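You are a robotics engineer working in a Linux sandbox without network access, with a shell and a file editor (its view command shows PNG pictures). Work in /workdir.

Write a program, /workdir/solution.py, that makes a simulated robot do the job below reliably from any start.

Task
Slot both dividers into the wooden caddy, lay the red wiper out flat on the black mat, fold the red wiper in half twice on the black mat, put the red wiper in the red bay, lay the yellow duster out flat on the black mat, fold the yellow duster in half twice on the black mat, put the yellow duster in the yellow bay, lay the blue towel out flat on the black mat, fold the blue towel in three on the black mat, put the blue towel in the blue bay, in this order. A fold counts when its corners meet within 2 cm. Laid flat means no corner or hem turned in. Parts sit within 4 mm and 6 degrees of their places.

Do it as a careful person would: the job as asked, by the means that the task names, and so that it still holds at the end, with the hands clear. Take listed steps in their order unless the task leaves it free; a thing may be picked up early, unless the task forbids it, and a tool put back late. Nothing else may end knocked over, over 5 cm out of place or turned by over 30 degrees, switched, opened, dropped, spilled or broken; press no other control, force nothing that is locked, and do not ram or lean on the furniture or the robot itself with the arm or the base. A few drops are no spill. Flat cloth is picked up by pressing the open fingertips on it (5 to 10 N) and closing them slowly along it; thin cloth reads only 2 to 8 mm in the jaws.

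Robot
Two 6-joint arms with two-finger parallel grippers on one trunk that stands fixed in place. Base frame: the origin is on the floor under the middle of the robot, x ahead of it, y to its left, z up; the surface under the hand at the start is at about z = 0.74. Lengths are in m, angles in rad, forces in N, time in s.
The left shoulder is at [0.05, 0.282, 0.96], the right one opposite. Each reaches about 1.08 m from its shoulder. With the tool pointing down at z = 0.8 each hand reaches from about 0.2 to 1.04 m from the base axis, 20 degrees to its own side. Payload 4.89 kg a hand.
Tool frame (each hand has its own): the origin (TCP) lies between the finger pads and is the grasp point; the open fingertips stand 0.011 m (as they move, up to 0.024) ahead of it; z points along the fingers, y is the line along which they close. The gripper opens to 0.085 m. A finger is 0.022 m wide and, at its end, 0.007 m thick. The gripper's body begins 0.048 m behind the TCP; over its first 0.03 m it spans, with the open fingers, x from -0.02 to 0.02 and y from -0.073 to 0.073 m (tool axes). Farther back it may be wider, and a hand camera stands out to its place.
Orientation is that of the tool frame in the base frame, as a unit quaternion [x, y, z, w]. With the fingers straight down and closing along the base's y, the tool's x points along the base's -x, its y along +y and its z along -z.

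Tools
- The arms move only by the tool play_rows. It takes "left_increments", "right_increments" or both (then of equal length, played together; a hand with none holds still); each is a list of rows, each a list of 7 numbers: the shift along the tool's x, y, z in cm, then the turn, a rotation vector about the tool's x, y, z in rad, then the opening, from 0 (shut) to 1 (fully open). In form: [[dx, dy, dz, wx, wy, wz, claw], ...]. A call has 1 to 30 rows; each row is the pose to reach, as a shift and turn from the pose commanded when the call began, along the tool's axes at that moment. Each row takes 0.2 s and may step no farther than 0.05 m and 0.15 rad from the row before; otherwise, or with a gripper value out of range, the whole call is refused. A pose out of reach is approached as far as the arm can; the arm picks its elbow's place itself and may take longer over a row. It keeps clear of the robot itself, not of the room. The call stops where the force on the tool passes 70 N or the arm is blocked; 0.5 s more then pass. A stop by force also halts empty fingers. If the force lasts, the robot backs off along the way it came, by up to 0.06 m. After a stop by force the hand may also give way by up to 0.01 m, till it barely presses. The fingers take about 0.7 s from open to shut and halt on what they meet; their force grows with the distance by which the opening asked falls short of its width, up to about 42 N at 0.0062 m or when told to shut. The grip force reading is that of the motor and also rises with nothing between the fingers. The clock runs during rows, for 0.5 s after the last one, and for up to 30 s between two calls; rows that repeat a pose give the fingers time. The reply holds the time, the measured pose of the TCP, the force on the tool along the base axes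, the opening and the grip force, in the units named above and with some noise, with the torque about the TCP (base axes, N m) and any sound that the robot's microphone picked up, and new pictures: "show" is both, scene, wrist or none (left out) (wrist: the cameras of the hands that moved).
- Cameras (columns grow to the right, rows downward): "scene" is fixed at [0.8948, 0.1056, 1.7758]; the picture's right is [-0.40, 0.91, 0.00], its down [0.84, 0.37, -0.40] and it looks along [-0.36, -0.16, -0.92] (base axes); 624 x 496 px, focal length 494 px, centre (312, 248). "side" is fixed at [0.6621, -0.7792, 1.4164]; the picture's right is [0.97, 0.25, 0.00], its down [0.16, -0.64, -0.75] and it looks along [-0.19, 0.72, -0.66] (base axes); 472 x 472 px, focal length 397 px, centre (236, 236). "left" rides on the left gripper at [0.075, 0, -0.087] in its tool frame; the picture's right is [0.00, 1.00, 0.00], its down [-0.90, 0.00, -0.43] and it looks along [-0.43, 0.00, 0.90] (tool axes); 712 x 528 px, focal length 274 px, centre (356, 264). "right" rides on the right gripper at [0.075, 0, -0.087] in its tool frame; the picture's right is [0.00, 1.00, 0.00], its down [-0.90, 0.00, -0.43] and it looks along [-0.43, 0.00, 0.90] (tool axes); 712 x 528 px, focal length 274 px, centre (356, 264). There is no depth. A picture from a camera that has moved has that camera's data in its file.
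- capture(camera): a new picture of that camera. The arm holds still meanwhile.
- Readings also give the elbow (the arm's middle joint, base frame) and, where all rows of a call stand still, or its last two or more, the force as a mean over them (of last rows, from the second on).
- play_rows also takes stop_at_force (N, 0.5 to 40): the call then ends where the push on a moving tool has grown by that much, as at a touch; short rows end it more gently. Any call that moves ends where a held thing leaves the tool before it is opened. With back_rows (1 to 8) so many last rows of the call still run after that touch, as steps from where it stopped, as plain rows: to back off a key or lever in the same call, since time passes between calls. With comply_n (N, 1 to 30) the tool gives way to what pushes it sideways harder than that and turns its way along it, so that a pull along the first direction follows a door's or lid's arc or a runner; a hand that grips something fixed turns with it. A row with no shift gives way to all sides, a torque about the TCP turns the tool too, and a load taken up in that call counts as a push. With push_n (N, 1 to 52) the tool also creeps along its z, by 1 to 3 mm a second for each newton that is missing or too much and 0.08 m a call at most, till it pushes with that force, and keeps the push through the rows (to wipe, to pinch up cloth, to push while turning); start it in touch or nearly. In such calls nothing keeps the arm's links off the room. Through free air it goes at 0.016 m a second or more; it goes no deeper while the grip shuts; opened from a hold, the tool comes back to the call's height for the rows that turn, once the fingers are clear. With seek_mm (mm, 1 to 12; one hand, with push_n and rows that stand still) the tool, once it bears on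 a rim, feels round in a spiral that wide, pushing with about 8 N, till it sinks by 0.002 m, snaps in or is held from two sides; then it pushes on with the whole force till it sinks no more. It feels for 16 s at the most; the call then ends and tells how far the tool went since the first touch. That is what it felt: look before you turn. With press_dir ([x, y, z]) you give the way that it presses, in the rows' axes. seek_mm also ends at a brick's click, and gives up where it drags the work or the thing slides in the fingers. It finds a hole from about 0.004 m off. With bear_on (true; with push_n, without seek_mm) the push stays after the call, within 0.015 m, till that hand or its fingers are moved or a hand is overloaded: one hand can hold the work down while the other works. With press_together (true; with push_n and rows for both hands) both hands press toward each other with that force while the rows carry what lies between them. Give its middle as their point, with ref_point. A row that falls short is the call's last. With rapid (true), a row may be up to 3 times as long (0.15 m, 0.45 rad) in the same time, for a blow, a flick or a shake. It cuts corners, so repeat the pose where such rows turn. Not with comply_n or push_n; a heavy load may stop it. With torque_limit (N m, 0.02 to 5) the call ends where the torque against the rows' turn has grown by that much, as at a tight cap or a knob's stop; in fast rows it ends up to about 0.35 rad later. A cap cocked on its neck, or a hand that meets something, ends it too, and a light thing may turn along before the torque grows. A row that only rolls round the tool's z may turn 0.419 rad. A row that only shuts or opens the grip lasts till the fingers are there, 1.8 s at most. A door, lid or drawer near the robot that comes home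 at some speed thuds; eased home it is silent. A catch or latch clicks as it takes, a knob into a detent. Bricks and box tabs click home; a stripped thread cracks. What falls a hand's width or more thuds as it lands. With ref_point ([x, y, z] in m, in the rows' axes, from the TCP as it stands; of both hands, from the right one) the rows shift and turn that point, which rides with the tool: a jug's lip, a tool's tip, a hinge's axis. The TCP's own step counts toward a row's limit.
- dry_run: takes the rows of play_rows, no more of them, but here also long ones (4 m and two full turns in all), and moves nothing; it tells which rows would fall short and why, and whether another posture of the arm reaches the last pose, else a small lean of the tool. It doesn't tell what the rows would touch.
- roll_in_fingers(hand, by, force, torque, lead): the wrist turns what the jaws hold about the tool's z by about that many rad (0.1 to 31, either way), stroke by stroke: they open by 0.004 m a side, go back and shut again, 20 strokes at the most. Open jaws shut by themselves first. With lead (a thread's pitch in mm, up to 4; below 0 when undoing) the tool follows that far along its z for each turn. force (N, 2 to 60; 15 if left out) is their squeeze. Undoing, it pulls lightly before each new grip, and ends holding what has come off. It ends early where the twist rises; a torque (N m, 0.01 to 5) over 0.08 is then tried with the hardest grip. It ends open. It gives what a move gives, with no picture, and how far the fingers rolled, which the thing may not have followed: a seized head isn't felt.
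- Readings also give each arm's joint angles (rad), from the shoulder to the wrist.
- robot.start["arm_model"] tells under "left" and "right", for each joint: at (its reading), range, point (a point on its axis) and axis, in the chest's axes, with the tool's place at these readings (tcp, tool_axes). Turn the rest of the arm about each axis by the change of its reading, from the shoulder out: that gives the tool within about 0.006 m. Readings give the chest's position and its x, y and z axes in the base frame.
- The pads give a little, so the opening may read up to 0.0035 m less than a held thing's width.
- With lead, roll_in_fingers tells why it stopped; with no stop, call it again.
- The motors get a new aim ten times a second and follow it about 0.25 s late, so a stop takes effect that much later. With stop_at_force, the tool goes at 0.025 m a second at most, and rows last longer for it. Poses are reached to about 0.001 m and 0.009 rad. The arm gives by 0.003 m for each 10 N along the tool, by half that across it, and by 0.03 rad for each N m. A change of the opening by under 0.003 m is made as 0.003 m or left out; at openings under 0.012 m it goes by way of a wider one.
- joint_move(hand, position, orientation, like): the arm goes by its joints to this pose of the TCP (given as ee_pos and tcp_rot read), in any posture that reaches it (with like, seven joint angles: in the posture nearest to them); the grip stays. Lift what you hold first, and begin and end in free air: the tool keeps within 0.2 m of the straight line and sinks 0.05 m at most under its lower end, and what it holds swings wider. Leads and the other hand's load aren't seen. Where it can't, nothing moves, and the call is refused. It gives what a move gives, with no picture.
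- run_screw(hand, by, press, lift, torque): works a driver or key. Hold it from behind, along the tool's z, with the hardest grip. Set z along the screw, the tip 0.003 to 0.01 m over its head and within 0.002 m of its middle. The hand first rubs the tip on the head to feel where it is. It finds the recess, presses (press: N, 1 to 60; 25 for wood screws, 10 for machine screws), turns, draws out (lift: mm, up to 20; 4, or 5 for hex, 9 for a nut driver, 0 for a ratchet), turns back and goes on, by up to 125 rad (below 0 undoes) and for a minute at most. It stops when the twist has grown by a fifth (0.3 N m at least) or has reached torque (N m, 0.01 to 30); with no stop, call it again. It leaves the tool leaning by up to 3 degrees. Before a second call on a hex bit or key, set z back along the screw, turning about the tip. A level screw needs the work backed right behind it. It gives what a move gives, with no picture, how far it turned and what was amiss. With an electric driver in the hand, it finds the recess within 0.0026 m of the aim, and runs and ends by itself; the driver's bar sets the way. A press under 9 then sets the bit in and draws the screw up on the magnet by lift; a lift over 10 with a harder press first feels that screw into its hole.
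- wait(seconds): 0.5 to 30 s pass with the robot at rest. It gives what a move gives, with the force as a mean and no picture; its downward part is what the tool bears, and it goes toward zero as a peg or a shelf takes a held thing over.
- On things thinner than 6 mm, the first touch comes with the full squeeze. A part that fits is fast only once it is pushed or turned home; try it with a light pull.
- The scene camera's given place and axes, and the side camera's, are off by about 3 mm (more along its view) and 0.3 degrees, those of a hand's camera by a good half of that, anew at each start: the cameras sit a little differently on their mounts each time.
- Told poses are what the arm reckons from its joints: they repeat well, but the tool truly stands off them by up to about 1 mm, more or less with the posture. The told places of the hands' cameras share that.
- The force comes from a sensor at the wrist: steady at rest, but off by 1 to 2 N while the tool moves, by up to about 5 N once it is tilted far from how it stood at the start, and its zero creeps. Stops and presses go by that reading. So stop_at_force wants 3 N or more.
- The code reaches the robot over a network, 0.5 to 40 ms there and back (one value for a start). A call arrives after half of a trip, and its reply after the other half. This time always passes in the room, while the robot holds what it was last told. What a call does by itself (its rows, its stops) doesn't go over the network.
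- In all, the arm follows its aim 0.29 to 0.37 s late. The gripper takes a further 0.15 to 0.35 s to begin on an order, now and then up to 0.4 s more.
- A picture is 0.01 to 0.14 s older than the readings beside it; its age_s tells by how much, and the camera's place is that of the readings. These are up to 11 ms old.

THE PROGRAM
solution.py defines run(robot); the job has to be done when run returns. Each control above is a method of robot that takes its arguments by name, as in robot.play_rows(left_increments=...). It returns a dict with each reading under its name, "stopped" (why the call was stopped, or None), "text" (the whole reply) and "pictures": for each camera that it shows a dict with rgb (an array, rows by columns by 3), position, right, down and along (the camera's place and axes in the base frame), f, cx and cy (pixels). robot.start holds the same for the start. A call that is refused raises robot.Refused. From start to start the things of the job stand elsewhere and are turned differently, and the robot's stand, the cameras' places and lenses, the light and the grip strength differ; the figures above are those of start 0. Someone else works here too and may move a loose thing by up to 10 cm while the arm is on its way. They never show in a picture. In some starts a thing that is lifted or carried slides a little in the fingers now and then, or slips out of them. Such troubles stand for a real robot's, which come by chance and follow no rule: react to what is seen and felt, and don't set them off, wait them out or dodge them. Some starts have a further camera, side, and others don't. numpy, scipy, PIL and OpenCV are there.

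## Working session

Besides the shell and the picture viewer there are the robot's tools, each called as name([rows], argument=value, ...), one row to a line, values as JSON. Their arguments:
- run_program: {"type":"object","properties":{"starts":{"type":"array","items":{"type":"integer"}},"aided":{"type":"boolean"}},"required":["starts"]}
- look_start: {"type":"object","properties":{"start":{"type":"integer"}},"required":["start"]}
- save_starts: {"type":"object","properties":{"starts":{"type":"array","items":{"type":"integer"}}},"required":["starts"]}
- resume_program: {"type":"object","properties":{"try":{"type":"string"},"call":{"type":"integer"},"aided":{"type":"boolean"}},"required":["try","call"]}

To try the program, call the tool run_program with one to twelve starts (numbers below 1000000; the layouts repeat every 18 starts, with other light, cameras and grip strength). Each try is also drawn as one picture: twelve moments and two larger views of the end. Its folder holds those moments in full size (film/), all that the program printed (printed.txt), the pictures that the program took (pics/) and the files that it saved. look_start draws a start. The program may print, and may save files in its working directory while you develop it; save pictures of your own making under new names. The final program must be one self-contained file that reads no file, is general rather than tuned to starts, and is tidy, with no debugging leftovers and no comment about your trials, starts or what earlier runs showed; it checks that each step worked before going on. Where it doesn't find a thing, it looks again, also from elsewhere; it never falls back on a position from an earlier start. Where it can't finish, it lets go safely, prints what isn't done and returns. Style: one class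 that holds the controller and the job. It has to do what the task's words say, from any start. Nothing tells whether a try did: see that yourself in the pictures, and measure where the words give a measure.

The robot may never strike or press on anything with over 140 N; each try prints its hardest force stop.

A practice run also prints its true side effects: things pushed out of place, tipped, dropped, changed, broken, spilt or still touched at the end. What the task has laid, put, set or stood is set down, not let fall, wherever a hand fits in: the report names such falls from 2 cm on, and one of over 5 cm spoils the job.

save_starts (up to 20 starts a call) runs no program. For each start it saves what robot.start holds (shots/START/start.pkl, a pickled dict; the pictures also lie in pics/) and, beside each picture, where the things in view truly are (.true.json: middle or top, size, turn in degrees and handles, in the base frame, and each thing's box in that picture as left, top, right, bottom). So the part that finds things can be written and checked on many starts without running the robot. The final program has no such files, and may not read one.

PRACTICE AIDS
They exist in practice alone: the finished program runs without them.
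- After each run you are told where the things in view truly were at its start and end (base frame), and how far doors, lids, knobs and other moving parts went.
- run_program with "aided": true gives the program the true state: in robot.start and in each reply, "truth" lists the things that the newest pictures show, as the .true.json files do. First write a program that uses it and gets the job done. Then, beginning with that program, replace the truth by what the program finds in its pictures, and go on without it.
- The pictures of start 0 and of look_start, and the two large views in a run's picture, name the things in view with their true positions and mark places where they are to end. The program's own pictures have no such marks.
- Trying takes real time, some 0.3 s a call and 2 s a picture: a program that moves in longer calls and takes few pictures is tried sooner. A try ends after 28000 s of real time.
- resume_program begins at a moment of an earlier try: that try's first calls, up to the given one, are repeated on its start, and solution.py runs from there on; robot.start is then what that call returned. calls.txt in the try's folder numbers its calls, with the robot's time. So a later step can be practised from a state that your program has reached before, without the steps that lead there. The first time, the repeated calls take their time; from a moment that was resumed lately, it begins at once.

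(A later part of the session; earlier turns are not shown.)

```bash
cd /workdir && wc -l src/p*.py && ls src dev
```

```text
  235 src/p0.py
  159 src/p1.py
  303 src/p2.py
  173 src/p3.py
  123 src/p4.py
  232 src/p5.py
  141 src/p6.py
   64 src/p8.py
   25 src/p9.py
 1455 total
dev:
all.py
base.py
core.py
crop.py
dbg.py
e1.py
e10.py
e11.py
e12.py
e13.py
e14.py
e15.py
e16.py
e17.py
e18.py
e2.py
e3.py
e4.py
e5.py
e6.py
e7.py
e8.py
e9.py
ed.py
folds.py
geo.py
hang.py
last.sh
m.png
m2.png
m_scene0.png
m_scene1.png
m_scene2.png
mont.py
p3_old.py
raw.py
rows.py
scans.py
show.py
spy.py
steady.py
sum.py
t1.py
tc.py
v.sh
x1.py
x2.py
x3.py
x4.py
x5.py
zoom.py

src:
build.py
dbg.py
e102.py
e20.py
e21.py
e22.py
e24.py
e25.py
e29.py
e30.py
e31.py
e32.py
e33.py
e39.py
e41.py
e43.py
e45.py
e77.py
fake.py
nil.py
p0.py
p1.py
p2.py
p3.py
p4.py
p5.py
p6.py
p8.py
p9.py
x101.py
x21.py
x39.py
x43.py
x52.py
x54.py
x58.py
x60.py
x62.py
x66.py
x67.py
x68.py
x70.py
x71.py
x72.py
x75.py
x79.py
x80.py
x84.py
x85.py
x87.py
x95.py
x97.py
x98.py
```

```bash
cd /workdir && cat src/p0.py src/p3.py
```

```text
"""Slot two dividers into a caddy, then lay out, fold and stow three cloths."""
import contextlib
import itertools
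import re

import cv2
import numpy as np
from scipy import ndimage
from scipy.spatial.transform import Rotation

HANDS = ("left", "right")
SIDE = {"left": 1, "right": -1}
OTHER = {"left": "right", "right": "left"}
BRISK = dict(step=0.07, turn=0.3, rapid=True)   # pace for moves through free air
SWING = 5                   # rows that one swing of a hanging cloth lasts; moves of that length leave it still
UP = np.array([0.0, 0.0, 1.0])
AHEAD = np.array([1.0, 0.0])
TABLE = 0.74                # height of the work surface
JAW = 0.085                 # full opening of a gripper
FINGERTIP = 0.024           # nearly shut fingertips stand this far ahead of the TCP
MAT_SIZE, MAT_THICKNESS = 0.33, 0.004
PINCH = 0.04                # opening with which flat cloth is pinched up
HEM_INSET = 0.016           # a finger this far in from a hem stands fully on the cloth
NARROW = 0.013              # opening with which the fingertips press and wipe
CLOTHS = {"red": (0.255, 0.255), "yellow": (0.255, 0.255), "blue": (0.255, 0.276)}
LINES = ((0, 1), (1, 2), (2, 3), (3, 0), (0, 2), (1, 3))    # the hems and diagonals of a cloth, by their corners
COLOURS = {"red": (2, 15, 0.42), "yellow": (47, 11, 0.45), "blue": (216, 16, 0.3)}  # hue, its spread, least saturation

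# The caddy in its own axes, x along its long sides. Boxes are (middle x, middle y, size x, size y).
CADDY = (0, 0, 0.394, 0.324)
PATCHES = {"red": (-0.095, 0.07, 0.158, 0.142), "yellow": (0.095, 0.07, 0.158, 0.142), "blue": (0, -0.085, 0.348, 0.11)}
SLOTS = {"long": (0, -0.016, 0.372, 0.006), "short": (0, 0.0695, 0.006, 0.163)}
FLOOR, POSTS, RIM = TABLE + 0.006, TABLE + 0.04, TABLE + 0.044
DIVIDER_HEIGHT, DIVIDER_TOP = 0.048, TABLE + 0.056      # the top of one that stands in the rest


class CaddyJob:
    """The controller and the job. A step that goes wrong raises RuntimeError and is tried again."""

    def __init__(self, robot):
        self.robot = robot
        self.state = dict(robot.start)
        self.pos, self.rot, self.gap = {}, {}, {}   # what each hand was last told
        self.unsure = set()                         # hands whose aim the robot has changed by itself
        for hand in HANDS:
            self.pos[hand], self.rot[hand] = self.measured(hand)
            self.gap[hand] = min(JAW, self.opening(hand))
            self.gap[hand] *= self.gap[hand] > 0.012  #D
        self.mat = self.caddy = None
        self.casts = {}                             # each camera's colour cast
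        self.missed = []                            # places where a pinch has just come up empty

    # ------------------------------------------------------------------ geometry

    @staticmethod
    def unit(v):
        return np.asarray(v, float) / max(np.linalg.norm(v), 1e-9)

    @staticmethod
    def distance(a, b):
        """Distance as seen from above."""
        return float(np.hypot(a[0] - b[0], a[1] - b[1]))

    @staticmethod
    def heading(v):
        return float(np.arctan2(v[1], v[0]))

    @staticmethod
    def toward(angle):
        return np.array([np.cos(angle), np.sin(angle)])

    @staticmethod
    def left_of(v):
        return np.array([-v[1], v[0]])

    @staticmethod
    def wrap(angle, period=2 * np.pi):
        return (angle + period / 2) % period - period / 2

    @staticmethod
    def at(xy, z):
        return np.array([xy[0], xy[1], z], float)

    @staticmethod
    def spin(angle):
        return Rotation.from_rotvec(UP * angle)

    @staticmethod
    def down(yaw=0.0, pitch=0.0, roll=0.0):
        """Fingers down and closing across the heading yaw; pitch leans the wrist toward that heading."""
        return Rotation.from_euler("ZYX", [yaw, np.pi + pitch, roll])

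    def yaw(self, rot):
        return self.wrap(self.heading(rot.apply([0, 1, 0])) - np.pi / 2)

    @staticmethod
    def retreat(gap):
        """How far the fingertips draw back as the fingers swing open."""
        return 0.057 - np.sqrt(0.057 ** 2 - (gap / 2 - 0.006) ** 2)

    def tips(self, xy, z, yaw, pitch=0.0, gap=None, lean=(0, 0)):
        """The waypoint that puts the lowest edge of the fingertips at height z over xy, the wrist tilted by lean."""
        rot = Rotation.from_rotvec(self.at(self.left_of(lean), 0)) * self.down(yaw, pitch)
        edge = np.abs(rot.as_matrix()[2, :2]) @ [0.011, 0.007 + (gap or 0) / 2]
        return self.at(xy, z + edge) - rot.apply(UP * FINGERTIP), rot, gap

    # ------------------------------------------------------------------ the arms

    @staticmethod
    def arm_base(hand):
        return np.array([0.06, 0.42 * SIDE[hand], 0.96])

    def easy_yaw(self, hand, pos):
        """The yaw at which the last joint is in the middle of its range."""
        reach = np.asarray(pos[:2]) - self.arm_base(hand)[:2]
        return self.heading(reach) + SIDE[hand] * np.arcsin(min(1.0, 0.127 / np.linalg.norm(reach)))

    def unwound(self, hand, pos, yaw):
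        middle = self.easy_yaw(hand, pos)
        return middle + self.wrap(yaw - middle)

    def within_twist(self, hand, pos, yaw):
        middle = self.easy_yaw(hand, pos)
        return float(np.clip(yaw, middle - 2.96, middle + 2.96))

    def wrist(self, hand, pos, rot):
        """The three wrist joints, from the tool inward."""
        outer = pos - rot.apply(UP * 0.242)
        normal = self.at(self.left_of(self.toward(self.easy_yaw(hand, outer))), 0)
        middle = outer - 0.1 * self.unit(np.cross(rot.apply(UP), normal))
        return outer, middle, middle + SIDE[hand] * 0.127 * normal

    def reaches(self, hand, pos, rot, *_):
        outer, middle, inner = self.wrist(hand, pos, rot) - self.arm_base(hand)
        return np.linalg.norm(inner) < 0.805 and np.linalg.norm(outer) > 0.288 and min(middle[0], outer[0] - 0.05) > 0.06

    def nearest(self, hand, pos):
        """The place nearest to pos that a hand reaches with its fingers down."""
        inward = self.at(self.unit((self.arm_base(hand) - pos)[:2]), 0)
        places = (pos + inward * shift for shift in sorted(np.arange(-0.2, 0.6, 0.01), key=abs))
        return next((place for place in (pos, *places) if self.reaches(hand, place, self.down())), pos)

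    def clearance(self, poses):
        """The least room between the two hands and wrists, each taken as a set of balls."""
        hand_balls = (((0, 0.045, -0.055), 0.025), ((0, -0.045, -0.055), 0.025), ((0.075, 0, -0.095), 0.028),
                      ((-0.04, 0, -0.12), 0.03), ((0, 0, -0.12), 0.045), ((0, 0, -0.18), 0.045))
        balls = []
        for hand, (pos, rot, *_) in poses.items():
            outer, middle, inner = self.wrist(hand, pos, rot)
            balls.append([(pos + rot.apply(centre), radius) for centre, radius in hand_balls]
                         + [(outer, 0.055), (middle, 0.055), (middle + 0.3 * (middle - outer), 0.05), (inner, 0.06)])
        return min(np.linalg.norm(p - q) - r - s for (p, r), (q, s) in itertools.product(*balls))

    def measured(self, hand):
        return np.array(self.state[hand + "_ee_pos"]), Rotation.from_quat(self.state[hand + "_tcp_rot"])

    def opening(self, hand):
        return self.state[hand + "_opening"]

    def force(self, hand):
        return np.array(self.state[hand + "_wrist_force"])

    def holds(self, hand):
        return self.gap[hand] == 0 and self.opening(hand) > 0.001

    def play(self, paths, may_slip=False, **options):
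        """Play rows given as (position, rotation, gap) in the base frame. True if they ended at a touch."""
        count = max(len(path) for path in paths.values())
        paths = {hand: list(path) + [path[-1]] * (count - len(path)) for hand, path in paths.items()}
        for first in range(0, max(count - 1, 1), 29):
            rows = {}
            for hand, path in paths.items():
                back = self.rot[hand].inv()
                rows[hand + "_increments"] = [
                    np.r_[100 * back.apply(pos - self.pos[hand]), (back * rot).as_rotvec(), min(gap / JAW, 1)].tolist()
                    for pos, rot, gap in path[first:first + 30]]
            self.state.update(self.robot.play_rows(**rows, **options))
            stopped, short = self.state["stopped"] or "", False
            yielding, row = bool(stopped) or "push_n" in options, re.search(r"row (\d+)", stopped)
            last = min(first + (int(row[1]) if row else 30), count) - 1
            for hand, path in paths.items():
                self.pos[hand], self.rot[hand], self.gap[hand] = path[last]
                pos, rot = self.measured(hand)
                shift, turn = np.linalg.norm(pos - self.pos[hand]), (rot * self.rot[hand].inv()).magnitude()
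                short |= shift > 0.03 or turn > 0.14
                if yielding or hand in self.unsure or shift > 0.003:
                    self.pos[hand] = pos
                if turn > 0.03:
                    self.rot[hand] = rot
                (self.unsure.add if yielding else self.unsure.discard)(hand)
            if "left the tool" in stopped:
                if not may_slip and any(self.gap[hand] == 0 and not self.holds(hand) for hand in paths):
                    raise RuntimeError("something slipped out of the fingers")
                return self.move({hand: path[last:] for hand, path in paths.items()}, may_slip=may_slip, **options)
            if stopped and "stop_at_force" in options:
                return True
            if stopped or (short and "push_n" not in options):
                raise RuntimeError(stopped or "a pose is out of reach")
        return False

    def move(self, routes, step=0.045, turn=0.135, beat=1, **options):
        """Take each hand through its waypoints (position, rotation, gap); what is left out or None stays.

        Each leg lasts a multiple of beat rows.
        """
        paths = {hand: [] for hand in routes}
        now = {hand: (self.pos[hand], self.rot[hand], self.gap[hand]) for hand in routes}
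        for leg in range(max(len(route) for route in routes.values())):
            goal, turns, count = {}, {}, 1
            for hand, route in routes.items():
                point = route[min(leg, len(route) - 1)]
                point = (*point, None, None) if isinstance(point, tuple) else (point, None, None)
                goal[hand] = tuple(old if new is None else new for old, new in zip(now[hand], point))
                (p0, r0, _), (p1, r1, _) = now[hand], goal[hand]
                angle = self.unwound(hand, p1, self.yaw(r1)) - self.unwound(hand, p0, self.yaw(r0))
                lean = ((self.spin(angle) * r0).inv() * r1).as_rotvec()
                turns[hand] = angle, lean
                count = max(count, np.linalg.norm(p1 - p0) / step, (abs(angle) + np.linalg.norm(lean)) / turn)
            for hand in routes:
                (p0, r0, _), (p1, _, gap), (angle, lean) = now[hand], goal[hand], turns[hand]
                paths[hand] += [(p0 + (p1 - p0) * f, self.spin(angle * f) * r0 * Rotation.from_rotvec(lean * f), gap)
                                for f in np.linspace(0, 1, beat * int(np.ceil(count / beat)) + 1)[1:]]
            now = goal
        return self.play(paths, **options)

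    def go(self, hand, pos=None, rot=None, gap=None, **options):
        return self.move({hand: [(pos, rot, gap)]}, **options)

    def rise(self, hands=HANDS, height=0.1):
        self.move({hand: [self.at(self.pos[hand], max(self.pos[hand][2], TABLE + height))] for hand in hands})

    def aside(self, hand):
        """Where a hand waits while the other one works over the mat."""
        return self.mat + [0.03, SIDE[hand] * 0.38, 0.27], self.down(), JAW

    # ------------------------------------------------------------------ handling cloth
    # A grip is a dict: the point to pinch, the direction "out" along which the fingers close (toward the
    # loose flap beside the ridge), and the yaw and pitch of the hand. It may also tell by how much the wrist
    # rolls toward "out", and how far the hand gives way as it closes, so that one finger stays put.

    def surface(self, point):
        on_mat = np.abs(np.asarray(point[:2]) - self.mat[:2]).max() < MAT_SIZE / 2 + 0.02
        return self.mat[2] - (0 if on_mat else MAT_THICKNESS)

    @staticmethod
    def hem_grip(corner, side, inset=0.028):
        """The grip near a corner whose ridge runs beside the given one of its two hems."""
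        along, across = corner["sides"][side], corner["sides"][1 - side]
        return dict(point=corner["point"] + along * HEM_INSET + across * inset, out=-across, give=across * PINCH / 2)

    def stances(self, hand, grip, goal, turn, leans=(0.0,)):
        """The (cost, yaw, pitch) with which a hand can take a grip and bring it to goal, turning by turn."""
        if "yaw" in grip:
            options = [(self.unwound(hand, grip["point"], grip["yaw"]), grip["pitch"])]
        else:
            options = itertools.product(self.heading(grip["out"]) + np.pi * np.arange(-2.5, 3), leans)
        found = []
        for yaw, pitch in options:
            strain = max(abs(yaw - self.easy_yaw(hand, grip["point"])), abs(yaw + turn - self.easy_yaw(hand, goal)))
            if strain < 2.7 and all(self.reaches(hand, *self.tips(grip["point"], TABLE + z, yaw, pitch)) for z in (0, 0.07)):
                found.append((0.2 * strain + 3 * abs(pitch) + 0.3 * (pitch > 0), yaw, pitch))
        return sorted(found)

    def plan_pair(self, grips):
        """Give two grips the stances with which the hands get side by side untouched. Return the cost or None."""
        line = grips["left"]["point"] - grips["right"]["point"]
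        turn, span = self.wrap(np.pi / 2 - self.heading(line)), np.linalg.norm(line)
        middle = grips["right"]["point"] + line / 2
        choices = [self.stances(hand, grips[hand], self.mat + [0, SIDE[hand] * span / 2, 0], turn, (0, -0.3, 0.3))
                   for hand in HANDS]
        for choice in sorted(itertools.product(*choices), key=lambda pair: pair[0][0] + pair[1][0]):
            room = min(self.clearance({
                hand: self.tips(middle + SIDE[hand] * span / 2 * self.toward(self.heading(line) + turn * f),
                                TABLE, yaw + turn * f, pitch)
                for hand, (_, yaw, pitch) in zip(HANDS, choice)}) for f in (0, 0.3, 0.6, 1))
            if room > 0.022:
                for hand, (_, yaw, pitch) in zip(HANDS, choice):
                    grips[hand] = dict(grips[hand], yaw=yaw, pitch=pitch)
                return choice[0][0] + choice[1][0] + 0.2 * abs(turn)
        return None

    @staticmethod
    def middle(grips):
        return np.mean([grip["point"] for grip in grips.values()], axis=0)

    def abreast(self, first, second):
        """Grips for both hands that close across the line between two points; close together, they lean apart."""
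        right, left = sorted((first, second), key=lambda point: point[1] + 0.3 * point[0])
        line = self.unit(left - right)
        pitch = -float(np.clip((0.15 + 0.02 * abs(line[0]) - self.distance(left, right)) * 4.2, 0, 0.42))
        return {hand: dict(point=point, out=SIDE[hand] * line, pitch=pitch,
                           yaw=self.wrap(self.heading(line) - np.pi / 2) - SIDE[hand] * np.pi / 2)
                for hand, point in zip(HANDS, (left, right))}

    def hold_at(self, hand, grip, height, gap=None):
        """The waypoint for a grip at a height over the mat; the wrist leans further where the reach asks for it."""
        yaw, lean = self.within_twist(hand, grip["point"], grip["yaw"]), grip["out"] * grip.get("roll", 0)
        poses = [self.tips(grip["point"], self.mat[2] + height, yaw, grip["pitch"] + more, gap, lean)
                 for more in (0, -0.1, 0.1, -0.2, 0.2, -0.3, 0.3)]
        return next((pose for pose in poses if self.reaches(hand, *pose)), poses[0])

    def feasible(self, grips):
        poses = {hand: self.hold_at(hand, grip, 0) for hand, grip in grips.items()}
        return all(self.reaches(hand, *pose) for hand, pose in poses.items()) and self.clearance(poses) > 0.004

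    def stage(self, grips):
        """Bring the hands over their grips; if one is to stand before the other, they come one by one."""
        poses = {hand: self.hold_at(hand, grips[hand], 0.11) if hand in grips else self.aside(hand) for hand in HANDS}
        if len(grips) == 2 and abs(self.unit(poses["left"][0] - poses["right"][0])[0]) > 0.5:
            self.go("left", *poses["left"], **BRISK)
            self.go("right", poses["right"][0] - [0, 0.1, 0], poses["right"][1], **BRISK)
        self.move({hand: [pose] for hand, pose in poses.items()}, **BRISK)

    def leave(self, hands=HANDS):
        """Open the hands, lift them off the cloth and part them. Taut cloth clings to them, so they first draw together."""
        room = self.clearance({hand: (self.pos[hand], self.rot[hand]) for hand in HANDS})
        closer = self.unit((self.pos["right"] - self.pos["left"])[:2]) * np.clip(room / 2, 0.003, 0.008) * (len(hands) - 1)
        routes = {}
        for hand in hands:
            slack = self.pos[hand] + self.at(SIDE[hand] * closer, 0.018)
            top = self.at(slack, max(slack[2], TABLE + 0.11))
            routes[hand] = [self.pos[hand] + UP * 0.01, *[(slack, None, max(self.gap[hand], 0.034))] * 3,
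                            top, top + [0, -0.08 * (hand == "right"), 0.035]]
        self.move(routes)

    def approach(self, grips, gap, layers=1):
        """Bring the open fingertips down to just over the cloth."""
        self.move({hand: [self.hold_at(hand, grip, self.surface(grip["point"]) - self.mat[2] - self.retreat(gap) + height, gap)
                          for height in (0.07, 0.015, 0.002 + 0.0012 * layers)] for hand, grip in grips.items()})

    def press(self, grips, force, stroke=0.0, gap=NARROW):
        """Press the fingertips on the cloth, and stroke outward a little if asked to."""
        self.approach(grips, gap, 2)
        shifts = [0] * 5 + [stroke / 2, stroke, stroke - 0.003, stroke - 0.003] * int(stroke > 0)
        self.play({hand: [(self.pos[hand] + self.at(grip["out"] * shift, 0), self.rot[hand], gap) for shift in shifts]
                   for hand, grip in grips.items()}, push_n=force)

    def gather(self, grips, gap, narrowed, layers):
        """Press the open fingertips on the cloth and close them along it."""
        self.approach(grips, gap, layers)
        self.play({hand: [(self.pos[hand] + self.at(grip.get("give", (0, 0)), 0) * shut, self.rot[hand], narrowed if shut else gap)
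                          for shut in (0, 0, 0, 0, 1, 1)] for hand, grip in grips.items()}, True, push_n=6)

    def lifts(self, grips):
        """Lift a little. True if all hands hold."""
        self.move({hand: [self.pos[hand] + UP * 0.02] for hand in grips}, may_slip=True)
        self.tag += ' o' + '/'.join(f'{self.opening(h) * 1000:.1f}' for h in grips)  #D
        return all(self.holds(hand) for hand in grips)

    def pinch(self, grips, gap=PINCH, layers=1):
        self.gather(grips, gap, 0.0, layers)
        return self.lifts(grips)

    def close_on(self, grips, height):
        """Stop pressing and close on gathered cloth at a height over the mat; that way its layers stay together."""
        poses = {hand: self.hold_at(hand, grip, height) for hand, grip in grips.items()}
        self.move({hand: [self.pos[hand] + UP * 0.004, pose, pose] for hand, pose in poses.items()}, may_slip=True)
        self.move({hand: [(*pose[:2], 0.0)] * 2 for hand, pose in poses.items()}, may_slip=True)
        if not self.lifts(grips):
            self.put_back(grips)
            raise RuntimeError("a pinch came up empty")

    def release(self, grips, gap=0.05):
        """Open the fingers while they press on the cloth; the outer one draws the pinched ridge flat again."""
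        self.play({hand: [(self.pos[hand], self.rot[hand], 0)] * 4 for hand in grips}, may_slip=True, push_n=5)
        gaps = np.linspace(0, gap, int(gap / 0.007))
        self.play({hand: [(self.pos[hand] + self.at(grip["out"] * wide / 2, -self.retreat(wide)), self.rot[hand], ahead)
                          for wide, ahead in zip(gaps, [*gaps[1:], gap])] for hand, grip in grips.items()})
        self.rise(grips)

    def put_back(self, grips):
        """Undo a pinch where it was made."""
        self.move({hand: [self.pos[hand] - UP * 0.016] for hand in grips}, may_slip=True)
        self.release({hand: dict(grip, out=grip["out"] * ("give" in grip)) for hand, grip in grips.items()})

    def carry(self, grips, path, **options):
        """Move the hands as one through (middle, turn, height over the mat[, roll]). Return the grips as they then are."""
        grips = {hand: dict(grip, point=(self.pos[hand] + self.rot[hand].apply(UP * FINGERTIP))[:2])
                 for hand, grip in grips.items()}
        routes, moved = {hand: [] for hand in grips}, {}
        for (middle, turn, height, *roll), (hand, grip) in itertools.product(path, grips.items()):
            spin = self.spin(turn).as_matrix()[:2, :2]
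            moved[hand] = dict(grip, point=middle + spin @ (grip["point"] - self.middle(grips)),
                               yaw=grip["yaw"] + turn, out=spin @ grip["out"], roll=sum(roll))
            routes[hand].append(self.hold_at(hand, moved[hand], height))
        self.move(routes, **options)
        return moved

    def trail(self, grips, origin, way, path, step=0.025):
        """Draw held cloth in the direction way, through (distance from origin, height over the mat, roll)."""
        grips = {hand: dict(grip, out=way) for hand, grip in grips.items()}
        return self.carry(grips, [(origin + way * along, 0, height, roll) for along, height, roll in path], step=step)

    def lift(self, grips, goal, height):
        """Lift with both hands, swinging them round each other until they are side by side."""
        start, turn = self.middle(grips), self.wrap(np.pi / 2 - self.heading(grips["left"]["point"] - grips["right"]["point"]))
        return self.carry(grips, [(start + (goal - start) * f, turn * f, height * f ** 0.6) for f in (1 / 3, 2 / 3, 1)])

    def tauten(self, most):
        """Draw the hands apart until the cloth between them pulls, then ease off. True if it did pull."""
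        pulled = self.move({hand: [self.pos[hand] + [0, SIDE[hand] * most / 2, 0]] for hand in HANDS},
                           step=0.003, stop_at_force=3)
        pull = (self.force("right") - self.force("left"))[1] / 2
        self.tag += f' d{(self.pos["left"][1] - self.pos["right"][1]) * 1000:.0f} F{pull:.0f}' + '' * pulled + '?' * (not pulled)  #D
        ease = 0.002 + 0.0005 * np.clip(pull, 0, 12)
        self.move({hand: [self.pos[hand] - [0, SIDE[hand] * ease, 0]] for hand in HANDS})
        return pulled
```

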